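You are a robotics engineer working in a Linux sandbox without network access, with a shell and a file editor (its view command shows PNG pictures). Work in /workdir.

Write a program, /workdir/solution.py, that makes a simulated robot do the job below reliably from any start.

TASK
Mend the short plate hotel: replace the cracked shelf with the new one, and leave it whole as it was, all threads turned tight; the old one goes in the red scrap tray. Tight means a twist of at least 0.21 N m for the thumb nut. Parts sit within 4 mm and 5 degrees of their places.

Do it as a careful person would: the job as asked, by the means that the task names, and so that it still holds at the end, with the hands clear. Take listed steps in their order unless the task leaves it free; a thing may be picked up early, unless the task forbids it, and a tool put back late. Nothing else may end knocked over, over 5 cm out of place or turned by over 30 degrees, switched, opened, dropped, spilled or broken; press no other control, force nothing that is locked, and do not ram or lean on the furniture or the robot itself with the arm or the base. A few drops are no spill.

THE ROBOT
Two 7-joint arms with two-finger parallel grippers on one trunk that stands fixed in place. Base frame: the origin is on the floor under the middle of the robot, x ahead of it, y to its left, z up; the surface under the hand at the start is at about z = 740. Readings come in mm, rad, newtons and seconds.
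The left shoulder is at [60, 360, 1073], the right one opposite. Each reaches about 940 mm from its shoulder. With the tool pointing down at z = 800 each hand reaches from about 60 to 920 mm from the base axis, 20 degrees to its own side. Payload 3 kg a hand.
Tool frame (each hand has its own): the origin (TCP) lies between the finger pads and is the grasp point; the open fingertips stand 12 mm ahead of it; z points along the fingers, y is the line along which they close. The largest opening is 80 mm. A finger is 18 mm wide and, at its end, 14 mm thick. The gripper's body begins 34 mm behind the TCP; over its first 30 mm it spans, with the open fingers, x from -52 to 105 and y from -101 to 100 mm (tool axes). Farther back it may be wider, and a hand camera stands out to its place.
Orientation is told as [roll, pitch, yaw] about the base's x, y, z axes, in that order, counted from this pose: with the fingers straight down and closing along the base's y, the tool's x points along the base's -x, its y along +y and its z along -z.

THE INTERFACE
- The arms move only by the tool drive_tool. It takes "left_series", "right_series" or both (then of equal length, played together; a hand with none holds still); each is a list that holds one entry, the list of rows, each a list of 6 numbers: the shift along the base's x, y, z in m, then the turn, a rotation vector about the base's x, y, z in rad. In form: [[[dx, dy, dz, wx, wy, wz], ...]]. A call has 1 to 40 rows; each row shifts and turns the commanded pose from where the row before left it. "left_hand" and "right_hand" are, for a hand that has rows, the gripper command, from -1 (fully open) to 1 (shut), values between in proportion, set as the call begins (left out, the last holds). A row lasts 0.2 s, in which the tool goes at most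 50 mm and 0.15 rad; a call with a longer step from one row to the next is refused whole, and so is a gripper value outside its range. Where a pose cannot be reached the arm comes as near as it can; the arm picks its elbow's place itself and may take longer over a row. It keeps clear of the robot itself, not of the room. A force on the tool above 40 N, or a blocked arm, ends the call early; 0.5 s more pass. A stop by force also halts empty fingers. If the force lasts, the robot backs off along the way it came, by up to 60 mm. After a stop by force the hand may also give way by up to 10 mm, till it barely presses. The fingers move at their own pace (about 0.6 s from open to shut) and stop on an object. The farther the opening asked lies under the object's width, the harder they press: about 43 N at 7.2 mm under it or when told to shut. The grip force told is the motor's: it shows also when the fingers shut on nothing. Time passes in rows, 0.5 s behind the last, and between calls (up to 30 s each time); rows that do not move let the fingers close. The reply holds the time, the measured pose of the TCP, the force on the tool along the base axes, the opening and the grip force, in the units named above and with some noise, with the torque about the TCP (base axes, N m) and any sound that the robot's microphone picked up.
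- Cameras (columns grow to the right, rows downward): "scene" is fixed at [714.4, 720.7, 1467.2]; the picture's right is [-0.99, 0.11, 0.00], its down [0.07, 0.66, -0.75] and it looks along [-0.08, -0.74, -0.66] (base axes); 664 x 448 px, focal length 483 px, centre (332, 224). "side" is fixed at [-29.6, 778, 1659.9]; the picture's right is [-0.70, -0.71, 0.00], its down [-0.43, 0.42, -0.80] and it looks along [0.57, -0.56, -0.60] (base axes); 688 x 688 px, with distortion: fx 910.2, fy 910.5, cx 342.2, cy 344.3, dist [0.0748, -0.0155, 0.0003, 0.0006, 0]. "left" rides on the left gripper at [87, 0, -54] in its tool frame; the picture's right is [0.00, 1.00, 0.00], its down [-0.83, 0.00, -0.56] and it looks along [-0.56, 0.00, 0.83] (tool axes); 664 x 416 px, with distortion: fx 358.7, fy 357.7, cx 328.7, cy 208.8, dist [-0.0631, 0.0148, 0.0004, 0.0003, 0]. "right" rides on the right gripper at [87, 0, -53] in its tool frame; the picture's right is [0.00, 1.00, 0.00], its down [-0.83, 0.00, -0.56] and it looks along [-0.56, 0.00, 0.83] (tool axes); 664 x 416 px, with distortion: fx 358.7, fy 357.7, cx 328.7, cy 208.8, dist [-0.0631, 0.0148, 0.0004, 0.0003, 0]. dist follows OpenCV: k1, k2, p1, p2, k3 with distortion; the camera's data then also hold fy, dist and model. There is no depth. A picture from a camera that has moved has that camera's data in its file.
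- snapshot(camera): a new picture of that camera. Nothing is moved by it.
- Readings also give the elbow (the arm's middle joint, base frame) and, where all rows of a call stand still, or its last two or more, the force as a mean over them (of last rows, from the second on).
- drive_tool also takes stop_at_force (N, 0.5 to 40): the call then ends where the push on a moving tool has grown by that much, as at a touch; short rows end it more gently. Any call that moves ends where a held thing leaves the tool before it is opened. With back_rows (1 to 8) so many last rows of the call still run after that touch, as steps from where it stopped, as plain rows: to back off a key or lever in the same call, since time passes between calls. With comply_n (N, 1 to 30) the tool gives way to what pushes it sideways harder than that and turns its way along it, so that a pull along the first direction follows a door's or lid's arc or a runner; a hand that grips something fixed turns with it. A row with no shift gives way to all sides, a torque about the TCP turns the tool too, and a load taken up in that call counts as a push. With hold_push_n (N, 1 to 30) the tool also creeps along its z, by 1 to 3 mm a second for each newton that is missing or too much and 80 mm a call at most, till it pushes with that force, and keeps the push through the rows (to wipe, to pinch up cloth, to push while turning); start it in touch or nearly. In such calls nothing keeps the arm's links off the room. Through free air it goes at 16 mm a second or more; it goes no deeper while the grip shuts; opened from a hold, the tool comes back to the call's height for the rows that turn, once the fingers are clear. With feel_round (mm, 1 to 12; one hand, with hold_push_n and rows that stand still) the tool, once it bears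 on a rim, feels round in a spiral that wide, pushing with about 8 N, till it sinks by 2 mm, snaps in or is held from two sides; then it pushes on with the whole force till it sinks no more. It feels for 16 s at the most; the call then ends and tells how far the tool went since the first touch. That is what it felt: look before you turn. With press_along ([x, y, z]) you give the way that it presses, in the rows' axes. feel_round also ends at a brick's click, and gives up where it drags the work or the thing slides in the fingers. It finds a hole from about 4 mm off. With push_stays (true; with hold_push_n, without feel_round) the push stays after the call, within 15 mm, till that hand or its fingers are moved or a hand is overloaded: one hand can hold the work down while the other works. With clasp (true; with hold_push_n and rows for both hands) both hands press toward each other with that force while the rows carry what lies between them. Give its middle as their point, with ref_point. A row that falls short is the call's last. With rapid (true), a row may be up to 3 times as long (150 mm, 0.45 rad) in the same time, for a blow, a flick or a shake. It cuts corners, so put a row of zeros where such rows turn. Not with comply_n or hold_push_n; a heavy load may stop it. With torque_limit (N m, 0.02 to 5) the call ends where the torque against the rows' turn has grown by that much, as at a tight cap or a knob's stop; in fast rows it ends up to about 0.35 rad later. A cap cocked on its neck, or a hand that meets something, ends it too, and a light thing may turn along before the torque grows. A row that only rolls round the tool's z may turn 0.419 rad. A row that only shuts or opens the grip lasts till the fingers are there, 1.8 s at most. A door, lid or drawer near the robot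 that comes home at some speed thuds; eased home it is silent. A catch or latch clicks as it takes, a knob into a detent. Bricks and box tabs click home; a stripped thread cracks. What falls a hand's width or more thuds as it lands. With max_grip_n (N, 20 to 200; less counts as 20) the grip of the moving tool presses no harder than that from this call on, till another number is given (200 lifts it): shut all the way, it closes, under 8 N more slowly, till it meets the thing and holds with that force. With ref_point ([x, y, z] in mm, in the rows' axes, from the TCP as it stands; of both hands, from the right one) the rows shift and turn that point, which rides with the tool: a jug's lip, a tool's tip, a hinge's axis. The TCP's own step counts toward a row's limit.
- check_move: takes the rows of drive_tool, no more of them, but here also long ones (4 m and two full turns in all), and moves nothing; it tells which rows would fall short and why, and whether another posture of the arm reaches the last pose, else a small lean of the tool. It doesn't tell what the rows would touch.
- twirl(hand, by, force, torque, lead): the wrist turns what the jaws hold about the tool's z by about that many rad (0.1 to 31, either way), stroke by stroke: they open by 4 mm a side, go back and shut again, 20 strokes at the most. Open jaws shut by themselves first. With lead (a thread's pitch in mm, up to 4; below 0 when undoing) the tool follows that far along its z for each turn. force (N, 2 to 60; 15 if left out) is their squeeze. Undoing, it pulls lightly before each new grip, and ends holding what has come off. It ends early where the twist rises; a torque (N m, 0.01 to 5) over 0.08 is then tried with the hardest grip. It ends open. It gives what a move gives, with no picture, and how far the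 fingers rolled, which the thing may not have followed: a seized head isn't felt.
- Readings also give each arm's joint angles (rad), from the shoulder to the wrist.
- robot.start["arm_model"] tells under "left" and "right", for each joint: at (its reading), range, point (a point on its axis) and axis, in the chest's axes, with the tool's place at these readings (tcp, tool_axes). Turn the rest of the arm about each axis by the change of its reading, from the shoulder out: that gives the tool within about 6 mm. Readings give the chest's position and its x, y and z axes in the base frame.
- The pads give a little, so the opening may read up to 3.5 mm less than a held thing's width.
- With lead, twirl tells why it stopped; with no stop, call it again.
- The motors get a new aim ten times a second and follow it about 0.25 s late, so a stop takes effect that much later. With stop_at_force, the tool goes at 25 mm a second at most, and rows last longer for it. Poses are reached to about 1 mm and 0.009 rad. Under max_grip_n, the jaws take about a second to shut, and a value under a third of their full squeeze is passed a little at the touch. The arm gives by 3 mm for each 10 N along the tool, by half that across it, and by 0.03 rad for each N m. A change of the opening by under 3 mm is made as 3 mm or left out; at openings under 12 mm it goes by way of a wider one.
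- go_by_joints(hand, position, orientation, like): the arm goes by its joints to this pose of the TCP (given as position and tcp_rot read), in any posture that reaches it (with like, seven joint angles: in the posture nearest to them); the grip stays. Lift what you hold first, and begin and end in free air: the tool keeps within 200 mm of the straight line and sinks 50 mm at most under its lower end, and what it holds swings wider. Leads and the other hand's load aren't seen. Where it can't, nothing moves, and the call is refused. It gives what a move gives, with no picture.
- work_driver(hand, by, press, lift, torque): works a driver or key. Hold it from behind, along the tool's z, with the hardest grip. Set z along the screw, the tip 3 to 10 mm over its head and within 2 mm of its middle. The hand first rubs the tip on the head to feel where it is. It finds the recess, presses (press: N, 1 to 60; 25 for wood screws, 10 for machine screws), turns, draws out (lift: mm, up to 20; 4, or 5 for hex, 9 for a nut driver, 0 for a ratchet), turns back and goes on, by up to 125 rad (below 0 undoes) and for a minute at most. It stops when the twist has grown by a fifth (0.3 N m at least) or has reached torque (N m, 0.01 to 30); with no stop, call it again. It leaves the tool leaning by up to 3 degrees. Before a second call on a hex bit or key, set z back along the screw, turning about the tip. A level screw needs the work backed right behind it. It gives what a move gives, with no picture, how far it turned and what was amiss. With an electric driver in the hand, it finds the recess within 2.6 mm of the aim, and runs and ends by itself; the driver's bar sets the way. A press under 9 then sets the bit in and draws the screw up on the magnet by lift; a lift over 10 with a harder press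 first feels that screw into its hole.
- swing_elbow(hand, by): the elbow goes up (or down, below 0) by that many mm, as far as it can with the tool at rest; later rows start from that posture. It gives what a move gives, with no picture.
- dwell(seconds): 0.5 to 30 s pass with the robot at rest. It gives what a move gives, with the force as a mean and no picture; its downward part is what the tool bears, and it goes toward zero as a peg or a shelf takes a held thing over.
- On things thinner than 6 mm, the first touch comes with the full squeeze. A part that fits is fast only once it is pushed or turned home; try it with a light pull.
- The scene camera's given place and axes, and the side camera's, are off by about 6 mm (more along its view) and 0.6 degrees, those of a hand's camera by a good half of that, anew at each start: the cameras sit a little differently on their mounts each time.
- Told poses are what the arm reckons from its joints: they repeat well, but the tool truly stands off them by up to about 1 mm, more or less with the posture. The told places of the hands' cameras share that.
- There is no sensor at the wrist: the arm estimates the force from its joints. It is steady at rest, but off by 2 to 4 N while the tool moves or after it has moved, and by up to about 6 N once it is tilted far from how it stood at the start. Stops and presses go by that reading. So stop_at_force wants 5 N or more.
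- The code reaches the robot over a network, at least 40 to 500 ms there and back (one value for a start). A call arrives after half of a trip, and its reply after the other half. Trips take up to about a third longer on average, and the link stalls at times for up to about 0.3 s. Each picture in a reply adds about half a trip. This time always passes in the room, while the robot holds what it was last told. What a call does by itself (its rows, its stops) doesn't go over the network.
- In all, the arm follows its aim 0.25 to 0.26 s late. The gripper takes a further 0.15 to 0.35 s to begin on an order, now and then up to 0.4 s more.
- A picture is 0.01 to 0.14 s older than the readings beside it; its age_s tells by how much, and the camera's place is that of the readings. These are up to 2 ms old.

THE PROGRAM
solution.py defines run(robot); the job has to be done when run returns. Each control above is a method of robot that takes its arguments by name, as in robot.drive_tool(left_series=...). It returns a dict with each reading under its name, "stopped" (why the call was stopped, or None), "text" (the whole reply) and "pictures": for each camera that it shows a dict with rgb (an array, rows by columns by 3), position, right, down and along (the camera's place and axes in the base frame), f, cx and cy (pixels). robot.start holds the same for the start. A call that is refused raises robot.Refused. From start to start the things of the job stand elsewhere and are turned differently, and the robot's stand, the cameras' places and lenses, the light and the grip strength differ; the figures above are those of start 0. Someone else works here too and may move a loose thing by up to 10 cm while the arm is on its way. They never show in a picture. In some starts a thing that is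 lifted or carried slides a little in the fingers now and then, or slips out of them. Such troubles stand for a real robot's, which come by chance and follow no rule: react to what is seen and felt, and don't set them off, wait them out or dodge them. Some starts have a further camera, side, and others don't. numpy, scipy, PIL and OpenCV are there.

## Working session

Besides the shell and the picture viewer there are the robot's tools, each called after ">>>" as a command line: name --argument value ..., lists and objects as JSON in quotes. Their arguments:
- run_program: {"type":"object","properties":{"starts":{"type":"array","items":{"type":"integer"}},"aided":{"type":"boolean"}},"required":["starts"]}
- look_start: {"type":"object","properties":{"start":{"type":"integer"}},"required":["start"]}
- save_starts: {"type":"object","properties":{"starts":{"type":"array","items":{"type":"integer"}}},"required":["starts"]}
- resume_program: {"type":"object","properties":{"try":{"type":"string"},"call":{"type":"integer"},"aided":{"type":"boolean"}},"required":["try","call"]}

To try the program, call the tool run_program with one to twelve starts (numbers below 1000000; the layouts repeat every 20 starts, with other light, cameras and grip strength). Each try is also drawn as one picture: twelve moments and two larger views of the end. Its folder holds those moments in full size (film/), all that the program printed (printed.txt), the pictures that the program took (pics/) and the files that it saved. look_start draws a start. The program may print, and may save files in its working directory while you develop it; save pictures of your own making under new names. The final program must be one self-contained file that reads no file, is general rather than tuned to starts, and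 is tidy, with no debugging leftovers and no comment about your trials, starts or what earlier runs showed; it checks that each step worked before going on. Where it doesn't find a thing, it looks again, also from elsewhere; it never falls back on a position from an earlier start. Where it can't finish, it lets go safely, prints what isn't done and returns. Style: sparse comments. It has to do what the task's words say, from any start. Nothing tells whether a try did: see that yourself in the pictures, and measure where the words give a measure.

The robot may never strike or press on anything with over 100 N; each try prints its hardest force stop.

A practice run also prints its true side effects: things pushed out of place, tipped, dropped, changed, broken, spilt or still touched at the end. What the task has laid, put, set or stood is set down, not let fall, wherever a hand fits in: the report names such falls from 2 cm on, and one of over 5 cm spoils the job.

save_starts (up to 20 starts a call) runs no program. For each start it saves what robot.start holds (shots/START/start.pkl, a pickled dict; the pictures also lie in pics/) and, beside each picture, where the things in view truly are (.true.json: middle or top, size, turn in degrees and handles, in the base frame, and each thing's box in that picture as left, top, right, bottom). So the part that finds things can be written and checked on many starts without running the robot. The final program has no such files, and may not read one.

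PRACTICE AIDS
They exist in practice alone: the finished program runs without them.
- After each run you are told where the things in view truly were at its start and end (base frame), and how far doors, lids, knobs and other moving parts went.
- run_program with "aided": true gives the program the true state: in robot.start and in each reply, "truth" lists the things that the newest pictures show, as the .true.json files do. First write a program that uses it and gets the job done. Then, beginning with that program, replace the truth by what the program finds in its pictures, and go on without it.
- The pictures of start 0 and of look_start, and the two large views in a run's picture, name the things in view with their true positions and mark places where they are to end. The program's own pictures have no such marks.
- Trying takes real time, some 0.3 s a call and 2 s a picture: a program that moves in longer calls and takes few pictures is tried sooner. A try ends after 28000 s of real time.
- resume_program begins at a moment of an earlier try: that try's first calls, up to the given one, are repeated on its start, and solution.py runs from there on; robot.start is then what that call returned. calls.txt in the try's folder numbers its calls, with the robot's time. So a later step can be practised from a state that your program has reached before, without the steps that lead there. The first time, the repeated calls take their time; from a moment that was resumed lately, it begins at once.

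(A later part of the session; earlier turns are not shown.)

```bash
cd /workdir && ls && cat build.sh && wc -l vis.py job.py dev.py && cat job.py
```

```text
base.py
build.sh
ctx.sh
dev.py
dev0.py
dims.py
exp1.py
exp2.py
exp3.py
exp4.py
exp5.py
exp6.py
geo.py
job.py
jq.py
kin.py
mont.py
old
pics
runs
shots
solution.py
start0
summ.sh
t1.py
t10.py
t11.py
t12.py
t13.py
t14.py
t15.py
t16.py
t17.py
t18.py
t19.py
t2.py
t20.py
t21.py
t22.py
t3.py
t4.py
t5.py
t6.py
t7.py
t8.py
t9.py
tv.py
v
vis.py
cat vis.py job.py $1 > solution.py; python3 -c "import solution"; python3 -m pyflakes solution.py 2>/dev/null
  525 vis.py
  964 job.py
   68 dev.py
 1557 total


# ---------------------------------------------------------------- arms

DOWN = np.diag([-1.0, 1.0, -1.0])
SHOULDER_X, SHOULDER_Y, NEAREST, FARTHEST, ELBOW_ROOM = 60.0, 360.0, 290.0, 810.0, 114.0
CRUISE_Z, SURVEY_Z = STUD_TOP_Z + 60, TABLE_Z + 330
STILL = [0.0] * 6
HAND_SKIN = skin([((-32, -101, -115), (32, 101, -34)), ((-52, -17, -90), (92, 17, -35)),
                  ((92, -17, -80), (106, 17, -47)), ((-52, -90, -220), (52, 90, -115))], 13)


class Trouble(Exception):
    """A step didn't work; it may work after another look."""


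def hand_pose(position, yaw=0.0, lean=0.0):
    return frame(position, rot(UP * yaw) @ rot([0, lean, 0]) @ DOWN)


def yaw_of(tool):
    return math.atan2(-tool[0, 1], tool[1, 1])


def finger_boxes(opening):
    steps = [(10.5, 0.5, 15, -14, 12), (11, 6, 24, -22, -6), (12, 10, 36, -36, -16)]
    return [((-x, min(inner, outer), back), (x, max(inner, outer), front))
            for x, *sides, back, front in steps for sign in (-1, 1)
            for inner, outer in [sign * (opening / 2 + np.array(sides))]]


@functools.cache
def hand_skin(opening):
    return np.vstack([HAND_SKIN, skin(finger_boxes(opening), 7)])


def sweep(tools, openings):
    """Points on the hand as it comes down to each of these poses."""
    return np.vstack([apply(shifted(tool, UP * rise), hand_skin(opening))
                      for tool, opening in zip(tools, openings) for rise in (0, 30, 70, 120)])


def between(start, goal, swing=0.0, step=45.0, turn=0.14):
    """Poses along a straight line. The swing about the vertical may be over half a turn."""
    shift = goal[:3, 3] - start[:3, 3]
    rest = rotvec(goal[:3, :3] @ start[:3, :3].T @ rot(-UP * swing))
    count = int(max(np.linalg.norm(shift) / step, (abs(swing) + np.linalg.norm(rest)) / turn)) + 1
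    return [frame(start[:3, 3] + shift * t, rot(rest * t) @ rot(UP * swing * t) @ start[:3, :3])
            for t in np.linspace(0, 1, count + 1)]


def rows_along(poses):
    return [[*map(float, (b[:3, 3] - a[:3, 3]) / 1000), *map(float, rotvec(b[:3, :3] @ a[:3, :3].T))]
            for a, b in zip(poses, poses[1:])]


def linkage(model, angles):
    """How the tool moves with each joint, and where the elbow is in the chest's axes."""
    pose, points, axes = np.eye(4), [], []
    for point, axis, turn in zip(np.array(model["point"]), np.array(model["axis"]), angles - model["at"]):
        points.append(apply(pose, point))
        axes.append(pose[:3, :3] @ axis)
        pose = pose @ frame(point, rot(axis * turn)) @ frame(-point)
    return np.hstack([np.cross(axes, apply(pose, model["tcp"]) - points) / 1000, axes]).T, points[3]


def postures(model, angles, rows):
    """The joint angles after each row: the arm follows with the least joint motion that its limits allow."""
    low, high = np.transpose(model["range"])
    for row in rows:
        for _ in range(2):
            slope = linkage(model, angles)[0]
            for _ in range(2):
                moved = angles + slope.T @ np.linalg.solve(slope @ slope.T + 1e-5 * np.eye(6), row) / 2
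                slope = slope * ((low < moved) & (moved < high))
            angles = np.clip(moved, low, high)
        yield angles


class Arm:
    def __init__(self, robot, side):
        self.robot, self.side, self.model = robot, side, robot.start["arm_model"][side]
        self.sign = 1 if side == "left" else -1
        self.shoulder = np.array([SHOULDER_X, self.sign * SHOULDER_Y])
        self.reply = robot.start
        self.mount = np.eye(4)
        self.load = None
        self.wall_y, self.far_x = -math.inf, math.inf
        self.first_pose, self.first_angles = self.pose, self.angles

    def read(self, name):
        return self.reply[f"{self.side}_{name}"]

    @property
    def pose(self):
        return frame(self.read("position"), Rotation.from_euler("xyz", self.read("tcp_rot")).as_matrix() @ DOWN)

    @property
    def angles(self):
        return np.array(self.read("joint angles"))

    @property
    def width(self):
        return self.read("grip_width")

    def call(self, control, **arguments):
        self.reply = getattr(self.robot, control)(**arguments)
        stopped, part = self.reply["stopped"] or "", self.load
        if part:
            part.pose = self.pose @ part.held
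            if "left the tool" in stopped or self.width < part.grip.width - 8:
                self.load = None
                raise Trouble(f"the {part.name} slipped out of the fingers")
        return stopped

    def drive(self, rows, opening=None, may_stop=False, **options):
        """Plays the rows. Returns whether a stop that was allowed for ended them."""
        if opening is not None:
            options[f"{self.side}_hand"] = 1 - opening / 40
        for first in range(0, len(rows), 40):
            stopped = self.call("drive_tool", **{f"{self.side}_series": [rows[first:first + 40]]}, **options)
            if stopped and (may_stop or "stop_at_force" in options):
                return True
            if stopped:
                raise Trouble(f"the {self.side} arm was stopped")
        return False

    def wall_gap(self, angles):
        """The elbow's room to the side wall. Folded to its limit, the arm swings it about."""
        folded = angles[3] > self.model["range"][3][1] - 0.04
        return linkage(self.model, angles)[1][1] - self.wall_y - ELBOW_ROOM - 60 * folded

    def rows_clear_of_wall(self, rows):
        """How many of the rows the arm can follow before its elbow nears the wall."""
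        least = min(self.wall_gap(self.angles) - 2, 0)
        for count, angles in enumerate(postures(self.model, self.angles, rows)):
            if self.wall_gap(angles) < least:
                return count
        return len(rows)

    def off_wall(self, pose):
        """The nearest pose at which the hand can turn freely."""
        return shifted(pose, (0, max(self.wall_y + 118 - pose[1, 3], 0), 0))

    def go_by_joints(self, position, orientation, like):
        if self.call("go_by_joints", hand=self.side, position=position, orientation=orientation, like=like):
            raise Trouble(f"the {self.side} arm was stopped")

    def tuck_elbow(self):
        """With the tool in place, turns the first joint a little toward zero, where the elbow stays by the shoulder."""
        angles = self.angles
        for _ in range(8):
            free = np.linalg.svd(linkage(self.model, angles)[0])[2][-1]
            angles -= 0.05 * free * np.sign(free[0] * angles[0])
        self.go_by_joints(self.read("position"), self.read("tcp_rot"), angles.tolist())

    def straighten(self):
        """The elbow drifts move by move. It is brought back where the upper arm stands upright and has room."""
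        if not self.load and (abs(self.angles[2] - self.angles[0]) > 0.6 or abs(self.angles[4]) > 1.7):
            home = [SHOULDER_X + 500, self.sign * (SHOULDER_Y - 100), SURVEY_Z]
            self.glide(hand_pose(home))
            self.go_by_joints(home, [0.0, 0.0, 0.0], [0.2, -0.1, 0.0, 2.2, 0.0, 1.1, 0.2])

    def move(self, goal, swing=0.0, step=45.0, **options):
        rows = rows_along(between(self.pose, goal, swing, step))
        for _ in range(12):
            count = self.rows_clear_of_wall(rows)
            if count == 0 or count < len(rows) and abs(self.angles[0]) > 0.3:
                self.tuck_elbow()
            elif self.drive(rows[:count] + [STILL], **options):
                return True
            elif count < len(rows):
                rows = rows[count:]
            elif distance(self.pose, goal) < 12:
                return False
            else:
                break
        raise Trouble(f"the {self.side} arm fell short")

    def shift(self, offset, **options):
        return self.move(shifted(self.pose, offset), **options)

    def settle(self, goal, within=0.7):
        for _ in range(4):
            error = difference(self.pose, goal)
            if np.linalg.norm(error[:3]) < within and np.linalg.norm(error[3:]) < 0.009 * within:
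                break
            self.move(goal, step=15.0)

    def wrist_angle(self, tool):
        """About where the last joint would stand at this pose."""
        x, y = tool[:2, 3] - self.shoulder
        return wrap(self.sign * (yaw_of(tool) - math.atan2(y, x)) + 0.6) - 0.6

    def easy_yaw(self, tool):
        x, y = tool[:2, 3] - self.shoulder
        return math.atan2(y, x) + self.sign * self.wrist_angle(tool)

    def reaches(self, tool):
        palm, wrist = np.linalg.norm(apply(tool, [(0, 0, -100), (0, 0, -207)])[:, :2] - self.shoulder, axis=1)
        return palm < FARTHEST and wrist > NEAREST

    def way(self, tools, step=45.0):
        return [pose for p, q in zip(tools, tools[1:])
                for pose in between(p, q, self.easy_yaw(q) - self.easy_yaw(p), step)]

    def can_follow(self, tools):
        """Whether the arm keeps an easy posture. A hand that leans in line with the forearm flips the wrist over."""
        upright = tilt_of(tools[0]) > math.pi - 0.05
        rows = rows_along(self.way([self.first_pose, at_height(tools[0], CRUISE_Z), *tools]))
        return all(abs(angles[2]) < 1.3 and abs(angles[4]) < 1.9 and (upright or angles[5] > 0.28)
                   for angles in postures(self.model, self.first_angles, rows))

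    def glide(self, goal, **options):
        """Moves to the goal, turning the way that the wrist has room for."""
        rough = self.sign * (self.angles @ (-1, 0, -1, 0, 1, 0, 1))
        self.move(goal, self.easy_yaw(goal) - rough - wrap(yaw_of(self.pose) - rough), **options)

    def rise(self):
        if self.pose[2, 3] < CRUISE_Z - 5:
            self.move(at_height(self.pose, CRUISE_Z))
        if distance(self.pose, self.off_wall(self.pose)) > 5:
            self.move(self.off_wall(self.pose))

    def travel(self, goal, opening=None):
        """Goes to the goal, above the hotel's height unless the goal is close by."""
        if np.linalg.norm((goal - self.pose)[:2, 3]) > 15 or np.linalg.norm(difference(self.pose, goal)[3:]) > 0.15:
            above = at_height(goal, max(goal[2, 3], CRUISE_Z))
            self.rise()
            self.straighten()
            self.glide(self.off_wall(above), opening=opening)
            if distance(self.pose, above) > 12:
                self.move(above)
        if distance(self.pose, goal) > 4 or opening is not None and abs(self.width - opening) > 3:
            self.move(goal, opening=opening)

    def grip(self, opening):
        """A jolt may halt the fingers, so the order is given twice."""
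        for rows in (1, 2):
            self.drive([STILL] * rows, opening=opening, may_stop=True)

    def release(self, opening):
        self.load = None
        self.grip(opening)

    def look(self):
        boxes = [(self.pose, *box) for box in finger_boxes(self.width)]
        return View(self.robot.snapshot(camera=self.side)["pictures"][self.side], self.mount, boxes)

    def survey(self, point, z=SURVEY_Z):
        """A view from high up with the point of the table well inside it. Near the robot the hand leans back."""
        way = np.array([min(point[0] - 90, self.far_x - 65), point[1]]) - self.shoulder
        way *= min(720 / np.linalg.norm(way), 1)
        short = max(math.sqrt(max(400 ** 2 - way[1] ** 2, 200 ** 2)) - way[0], 0)
        tool = hand_pose((*(self.shoulder + way + (short, 0)), z), lean=min(short / 250, 0.7))
        self.travel(self.off_wall(tool), opening=80)
        return self.look()

    def twirl(self, by, **options):
        """Returns why it stopped, if it did, and how far the fingers rolled."""
        stopped = self.call("twirl", hand=self.side, by=by, lead=math.copysign(PITCH, by), **options)
        return stopped, abs(self.reply.get("fingers rolled", 0.0))


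# ---------------------------------------------------------------- parts and grips

class Grip:
    """The tool's pose on a part, where it comes from, how wide the fingers open, and how little it is liked."""

    def __init__(self, position, yaw, width, lean=0.0, play=22.0, cost=0.0, back=0.0, standoff=(0, 0, 45)):
        self.yaw, self.lean, self.width, self.opening = yaw, lean, width, width + play
        self.tool = hand_pose(position, yaw, lean) @ frame(UP * -back)
        self.standoff = shifted(self.tool, standoff)
        self.cost = cost + (play < 20) + back / 2


def grips(holds, leans, cost, backs=(0,)):
    return [Grip(position, yaw, width, lean, play, extra + cost(yaw, lean), back)
            for position, yaws, width, extra in holds for yaw, lean, play, back in itertools.product(yaws, leans, (22, 10), backs)]


ALONG, ACROSS, ALL_ROUND = (-math.pi / 2, math.pi / 2), (math.pi, 0.0), np.arange(0, math.tau, math.pi / 12)
FULL_LEAN, TIPPING_YAW, HOOKING_YAW = 0.75, math.pi + 0.6, 1.2
NUT_GRIP = Grip((0, 0, 15), ALONG[0], 31, play=27)
LENGTHWISE = Grip((0, 0, 30), ALONG[0], 36)
# Leaning back, the hand clears the post, which stands far out of the lower shelves.
LEANING = Grip((0, 0, 22), math.pi, 36, FULL_LEAN, 34, standoff=(-30, 0, 38))
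SHELF_GRIPS = grips([((0, 0, 30), ALONG, 36, 0), ((0, 0, 25), ACROSS, 36, 1), ((25, 0, 16), ACROSS, 36, 2.2),
                     ((95, 37.5, 14.5), ACROSS, 27, 5), ((95, -37.5, 14.5), ACROSS, 27, 5)],
                    (0, 0.35, -0.3, 0.6), lambda yaw, lean: 4 * abs(lean) + 0.5 * (yaw == 0))


def tips_over(lie, yaw, lean):
    """Whether leaning the hand fully back from this grip turns the nut a quarter on toward upright."""
    return lean < -0.3 if lie == ON_HEAD else lie == ON_SIDE and yaw == math.pi and lean <= 0


def nut_grips(lie):
    holds = [((0, 0, 17), ALL_ROUND, 31, 0)]
    if lie == ON_SIDE:
        holds = [((0, 0, 18), ACROSS, 31, 0), ((-2, 0, 19), ALONG, 19, 1)]
    return grips(holds, (0, -0.2, -0.4, -0.6, 0.4, FULL_LEAN),
                 lambda yaw, lean: abs(lean) + 3 * (not tips_over(lie, yaw, lean)), backs=(0, 8.5))


NEAR, IN_HAND = np.array([5, 5, 4, 0.015, 0.015, 0.05]), np.array([2.5, 2.5, 2.5, 0.03, 0.03, 0.03])


class Part:
    """A part, and where it may be parked: a ground to keep free, the best place and the bounds, by the hotel."""

    def __init__(self, name, shape, bulk, ground, liked, low, high):
        self.name, self.shape, self.bulk = name, shape, bulk
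        self.ground, self.liked, self.places = ground, np.array([*liked, 0]), patch(low, high, 12)
        self.pose = self.spot = self.grip = self.held = None
        self.lie, self.bias, self.shows_in_hand, self.failed = UPRIGHT, np.zeros(3), False, []
< truncated lines 372-713 >
...   ends = [part.pose @ grip.tool, self.aim(arm, part, grip, goal) @ grip.tool]
            wrist = min(min(1.9 - angle, angle + 3.3) for angle in map(arm.wrist_angle, ends))
            cost = (grip.cost + 2 * max(1 - wrist / 0.4, 0) + 2 * part.failed.count((arm, grip.yaw, grip.lean)) +
                    8 * (arm is self.left and part is self.nut))
            if wrist < 0 or cost > best[0] or not all(self.serves(arm, tool) for tool in ends):
                continue
            points = sweep(ends, (grip.opening, grip.width + 10))
            gap = clearance(points, boxes)
            beyond = max(LEAFLET_OUT - apply(inverse(self.hotel), points)[:, 1].min(), 0)
            cost += 3 * max(1 - gap / 10, 0) + beyond / 60
            if gap > 2.5 and points[:, 2].min() > TABLE_Z + 0.3 and cost < best[0] and arm.can_follow(ends):
                best = cost, (arm, grip)
        return best[1]

    def routes(self, start, goal, z, top):
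        """Ways from above the start to above the goal, by a lane at that height. The post is passed at the top."""
        first, last = (levelled(pose, max(z, top if pose[2, 3] > CARRY_Z - 15 else pose[2, 3] + 20))
                       for pose in (start, goal))
        (a0, o0), (a1, o1) = self.by_hotel(first), self.by_hotel(last)
        yield [first, at_height(last, first[2, 3]), last]
        for lane, d0, d1 in itertools.product((o0, o1, 120, 150, 185, 220), (0, -70, 70), (0, -70, 45)):
            enter, leave = self.place(a0 + d0, lane, z)[:3, 3], self.place(a1 + d1, lane, z)[:3, 3]
            enter, turned, leave = frame(enter, first[:3, :3]), frame(enter, last[:3, :3]), frame(leave, last[:3, :3])
            way = [at_height(enter, first[2, 3]), enter, turned, leave, at_height(leave, last[2, 3])]
            yield [first, *way, last]
            if abs(wrap(heading_of(first) - heading_of(last))) > 0.2:
                yield [first, *way[:2], *way[3:], last]

    def route(self, arm, start, goal):
        """The clear way for the load that is short, low and mostly over bare table."""
        part = arm.load
        boxes, tool, load = self.obstacles(part), inverse(part.held), skin(part.bulk, 14)
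        body = np.vstack([hand_skin(part.grip.width), apply(part.held, load)])
        shadow = load[load[:, 2] == 0]

        def cost(route):
            total = 0.0
            for p, q in zip(route, route[1:]):
                middle = levelled(between(p, q, step=math.inf, turn=math.inf)[0], TABLE_Z + 4)
                middle[:2, 3] = (p + q)[:2, 3] / 2
                over = clearance(apply(middle, shadow), boxes) < 10
                total += distance(p, q) * (1 + over + ((p + q)[2, 3] / 2 - TABLE_Z) / 60)
            return total

        lanes, top = ((TABLE_Z + 20, CARRY_Z), OVER_STUD_Z) if part is self.nut else ((CARRY_Z,), OVER_POST_Z)
        for route in sorted((route for z in lanes for route in self.routes(start, goal, z, top)), key=cost):
            poses = arm.way([pose @ tool for pose in route], 20.0)
            ends = [clearance(apply(pose, body), boxes) - 1.5 for pose in (poses[0], poses[-1])]
            if all(self.serves(arm, pose) and clearance(apply(pose, body), boxes) >
                   max(min(14, ends[0] + distance(pose, poses[0]) / 20, ends[1] + distance(pose, poses[-1]) / 20), 2)
                   for pose in poses[len(poses) // 2:] + poses[:len(poses) // 2]):
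                return route
        return [levelled(start, top), levelled(goal, top)]

    # ------------------------------------------------------------ handling

    def take(self, arm, part, grip):
        """Grips the part where a close look shows it. Returns its pose as seen in the fingers."""
        self.make_way(arm)
        part.failed.append((arm, grip.yaw, grip.lean))
        arm.travel(part.pose @ grip.standoff, opening=grip.opening)
        if part.lie == UPRIGHT:
            guess, seen = part.pose, self.sight(arm, part, part.pose)
            part.pose = guess if seen is None else seen
            may_lean = part is self.nut and not self.is_parked(part)
            if seen is None and not may_lean or distance(part.pose, guess) > 15:
                raise Trouble(f"the {part.name} is not where it was")
        pose = part.pose
        arm.move(pose @ grip.standoff)
        if arm.move(pose @ grip.tool, stop_at_force=10) and distance(arm.pose, pose @ grip.tool) > 4:
            arm.move(pose @ grip.standoff)
            raise Trouble(f"the fingers met something on their way to the {part.name}")
        arm.settle(pose @ grip.tool, 1.2)
        arm.grip(0)
        if abs(arm.width - grip.width) > 3.5:
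            arm.release(grip.opening)
            arm.move(pose @ grip.standoff)
            raise Trouble(f"the fingers didn't close on the {part.name}")
        arm.load, part.grip, part.held, part.bias = part, grip, inverse(arm.pose) @ pose, np.zeros(3)
        seen, share = part.match(arm.look(), pose, IN_HAND)
        part.shows_in_hand = part.lie == UPRIGHT and grip.yaw != 0 and share > 0.5
        if part.shows_in_hand:
            part.bias, part.pose = UP * (seen - pose)[2, 3], at_height(seen, pose[2, 3])
            part.held = inverse(arm.pose) @ part.pose
        part.failed.clear()
        return part.pose

    def carry(self, arm, goal):
        """Lifts the load and brings it above the goal."""
        part = arm.load
        route = self.route(arm, part.pose, goal)
        lift = route[0][2, 3] - part.pose[2, 3]
        if lift > 1 and arm.shift(UP * (lift if part.pose[2, 3] > CARRY_Z else min(lift, 20)), stop_at_force=20):
            raise Trouble(f"the {part.name} is stuck")
        for pose in route:
            if part in self.shelves and pose is route[-1] and goal[2, 3] > CARRY_Z:
                self.measure_load(arm)
            tool = pose @ inverse(part.held)
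            if np.abs(difference(arm.pose, tool) / ([3] * 3 + [0.05] * 3)).max() > 1:
                arm.glide(tool, step=20.0 if part is self.nut else 30.0)

    def bring(self, arm, goal, opening=None):
        """Carries the load to the goal and lowers it till it is borne."""
        part = arm.load
        goal = self.aim(arm, part, part.grip, goal)
        self.carry(arm, goal)
        if part.lie != UPRIGHT:
            return self.tip_nut(arm)
        self.measure_load(arm)
        arm.move(at_height(goal, min(part.pose[2, 3], goal[2, 3] + 35)) @ inverse(part.held), step=30.0)
        for _ in range(3):
            arm.shift(UP * (goal[2, 3] - 10 - part.pose[2, 3]), step=3.0, stop_at_force=6)
            if self.measure_load(arm)[2, 3] < goal[2, 3] + 5:
                return self.leave(arm, goal, opening)
        raise Trouble(f"the {part.name} rests on something")

    def leave(self, arm, goal, opening=None):
        """Opens, backs off and looks where the part lies."""
        part = arm.load
        arm.release(opening or part.grip.opening)
        arm.shift(goal[:3, :3] @ (part.grip.standoff - part.grip.tool)[:3, 3], step=15.0)
        pose = self.sight(arm, part, goal)
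        if pose is None or distance(pose, goal) > 12:
            raise Trouble(f"the {part.name} doesn't lie where it was put")
        part.pose = pose

    def tip_nut(self, arm):
        """Sets the fallen nut down on its edge, so that it settles a quarter turn nearer to upright."""
        grip = self.nut.grip
        if arm is self.right and tips_over(self.nut.lie, grip.yaw, grip.lean):
            position, yaw = arm.pose[:3, 3], heading_of(self.hotel) + TIPPING_YAW
            for turns in ((yaw_of(arm.pose), 0), (yaw, 0), (yaw, FULL_LEAN)):
                arm.glide(hand_pose(position, *turns))
        arm.move(at_height(arm.pose, TABLE_Z + 10), step=2.0, stop_at_force=5)
        arm.shift(UP * 1.5)
        arm.release(grip.width + 8)
        arm.grip(grip.width + 25)
        arm.shift(-40 * arm.pose[:3, 2], step=10.0)
        self.find(self.nut)

    def transfer(self, part, goal, opening=None):
        choice = self.best_grip(part, goal)
        if choice is None:
            raise Trouble(f"no hand can get at the {part.name}")
        self.take(choice[0], part, choice[1])
        self.bring(choice[0], goal, opening)

    def fetch(self, part):
        """Takes the part to the open ground before the hotel, where both hands have room."""
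        spot = part.spot
        self.transfer(part, self.choose_spot(part, like=self.new))
        part.spot = spot

    def relocate(self, part, goal, opening=None):
        if self.best_grip(part, goal) is None:
            self.fetch(part)
        self.transfer(part, goal, opening)

    def park(self, part):
        """Sees to it that the part lies level, right way up and where the right hand gets at it."""
        for _ in range(5):
            if part.lie != UPRIGHT:
                self.fetch(part)
        if part.lie != UPRIGHT:
            raise Trouble(f"the {part.name} won't stand upright")
        if not self.is_parked(part):
            self.relocate(part, self.choose_spot(part))

    def unstack(self, part, grip):
        spot = self.choose_spot(part)
        self.seats[grip] = self.take(self.right, part, grip)
        self.bring(self.right, spot)

    # ------------------------------------------------------------ steps

    def over_stud(self, nut_z):
        return at_height(self.hotel, nut_z) @ NUT_GRIP.tool

    def remove_nut(self):
        arm, nut = self.right, self.nut
        if not self.on_post(nut):
            return self.park(nut)
        spot, tool = self.choose_spot(nut), self.over_stud(max(nut.pose[2, 3], NUT_SEAT_Z) - 1)
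        arm.travel(shifted(tool, UP * 45), opening=NUT_GRIP.opening)
        if arm.move(tool, stop_at_force=10) and distance(arm.pose, tool) > 4:
            raise Trouble("the fingers met something on their way to the thumb nut")
        arm.settle(tool)
        for _ in range(4):
            arm.twirl(-31, force=25)
            if abs(arm.width - NUT_GRIP.width) < 3:
                break
        else:
            raise Trouble("the thumb nut doesn't come off")
        arm.grip(0)
        arm.load, nut.grip, nut.held, nut.shows_in_hand = nut, NUT_GRIP, inverse(shifted(NUT_GRIP.tool, UP * 2)), True
        if arm.move(at_height(arm.pose, OVER_STUD_Z + 17), stop_at_force=12):
            arm.release(NUT_GRIP.opening)
            raise Trouble("the thumb nut is still on its thread")
        arm.glide(self.over_stud(OVER_STUD_Z + 2))
        self.bring(arm, spot)

    def remove_top(self):
        if self.on_post(self.top):
            self.unstack(self.top, LENGTHWISE)
        self.park(self.top)

    def scrap(self):
        if self.on_post(self.cracked):
            self.unstack(self.cracked, LEANING)
        if not is_yellowed(self.right.look(), self.cracked.pose):
            self.find(self.cracked)
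        self.find_tray()
        self.relocate(self.cracked, self.tray @ frame((8, 0, 0) - SHELF_MIDDLE), opening=46)

    def check_scrap(self):
        self.find_tray()
        self.find(self.cracked)
        if not self.is_scrapped():
            self.scrap()

    def fit_shelf(self, part, grip, z):
        arm = self.right
        if part.pose is None:
            self.find(part)
        if not self.on_post(part):
            self.park(part)
        elif part.pose[2, 3] == z:
            return
        self.take(arm, part, grip)
        seat = levelled(self.seats.get(grip, self.hotel), z)
        self.carry(arm, seat)
        for height in (OVER_STUD_Z, STUD_TOP_Z + 4):
            if tilt_of(self.measure_load(arm)) > 0.1:
                raise Trouble(f"the {part.name} hangs askew in the fingers")
            arm.settle(at_height(seat, height) @ inverse(part.held))
        for _ in range(4):
            arm.shift(UP * (z - 5 - part.pose[2, 3]), step=4.0, stop_at_force=10)
            if part.pose[2, 3] < z + 3 or self.measure_load(arm)[2, 3] < z + 3:
                return self.leave(arm, seat)
            arm.drive([STILL] * 3, may_stop=True, hold_push_n=10, feel_round=4, press_along=[0, 0, -1])
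        raise Trouble(f"the {part.name} doesn't slide down the post")

    def refit_nut(self):
        nut = self.nut
        if not self.on_post(nut):
            self.park(nut)
        if not self.on_post(nut) or nut.pose[2, 3] > NUT_START_Z + 3.5:
            self.start_nut()
        self.tighten()

    def start_nut(self):
        arm, nut = self.right, self.nut
        nut.pose = flat(nut.pose[:3, 3], heading_of(self.hotel))
        self.take(arm, nut, NUT_GRIP)
        start = at_height(self.hotel, NUT_START_Z)
        self.carry(arm, start)
        if tilt_of(self.measure_load(arm)) > 0.1:
            raise Trouble("the thumb nut sits askew in the fingers")
        arm.settle(self.over_stud(OVER_STUD_Z - 4))
        arm.shift(UP * -24, step=1.5, stop_at_force=5)
        arm.drive([STILL] * 3, may_stop=True, hold_push_n=6, feel_round=6)
        if self.measure_load(arm)[2, 3] > NUT_START_Z + 3:
            raise Trouble("the thumb nut doesn't find its stud")
        arm.release(48)
        nut.pose = start

    def held_twist(self):
        """Turns the nut on a little with a firm grip. The twist counts from the higher of two idle readings."""
        arm = self.right
        if arm.wrist_angle(arm.pose) > 1.0 or arm.angles[6] > 1.0:
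            arm.glide(at_height(self.over_stud(0), arm.pose[2, 3]) @ flat((0, 0, 0), -0.6))
        arm.grip(0)
        idle = arm.read("moment")[2]
        arm.move(arm.pose @ flat((0, 0, 0), 0.45), may_stop=True)
        arm.drive([STILL] * 2, may_stop=True)
        loaded = arm.read("moment")[2]
        arm.grip(48)
        return loaded - max(idle, arm.read("moment")[2])

    def tighten(self):
        arm, length = self.right, THREAD_LENGTH / PITCH * math.tau
        turned = length * np.clip((NUT_START_Z - self.nut.pose[2, 3]) / THREAD_LENGTH, 0, 0.8)
        arm.travel(self.over_stud(NUT_START_Z - 1), opening=48)
        twist = 0.0
        for _ in range(16):
            z = NUT_SEAT_Z + max(1 - turned / length, 0) * THREAD_LENGTH
            arm.settle(frame(self.over_stud(z - 1)[:3, 3], arm.pose[:3, :3]), 1.0)
            stopped = True
            if twist < 0.08:
                stopped, rolled = arm.twirl(float(np.clip(length + 2 - turned, 3, 31)), force=20, torque=0.3)
                turned += rolled
            if stopped or turned > length:
                twist = self.held_twist()
            if twist > TIGHT or turned > 2 * length:
                break
        arm.move(at_height(arm.pose, NUT_SEAT_Z + 60), opening=NUT_GRIP.opening)
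        if twist <= TIGHT:
            raise Trouble("the thumb nut doesn't get tight")
        arm.glide(self.over_stud(NUT_SEAT_Z + 45))
        self.nut.pose = at_height(self.hotel, NUT_SEAT_Z)
        if self.sight(arm, self.nut, self.nut.pose) is None:
            raise Trouble("the thumb nut is not on its seat")
        print(f"The thumb nut withstands {twist:.2f} N m.")


def run(robot):
    Job(robot).run()
```

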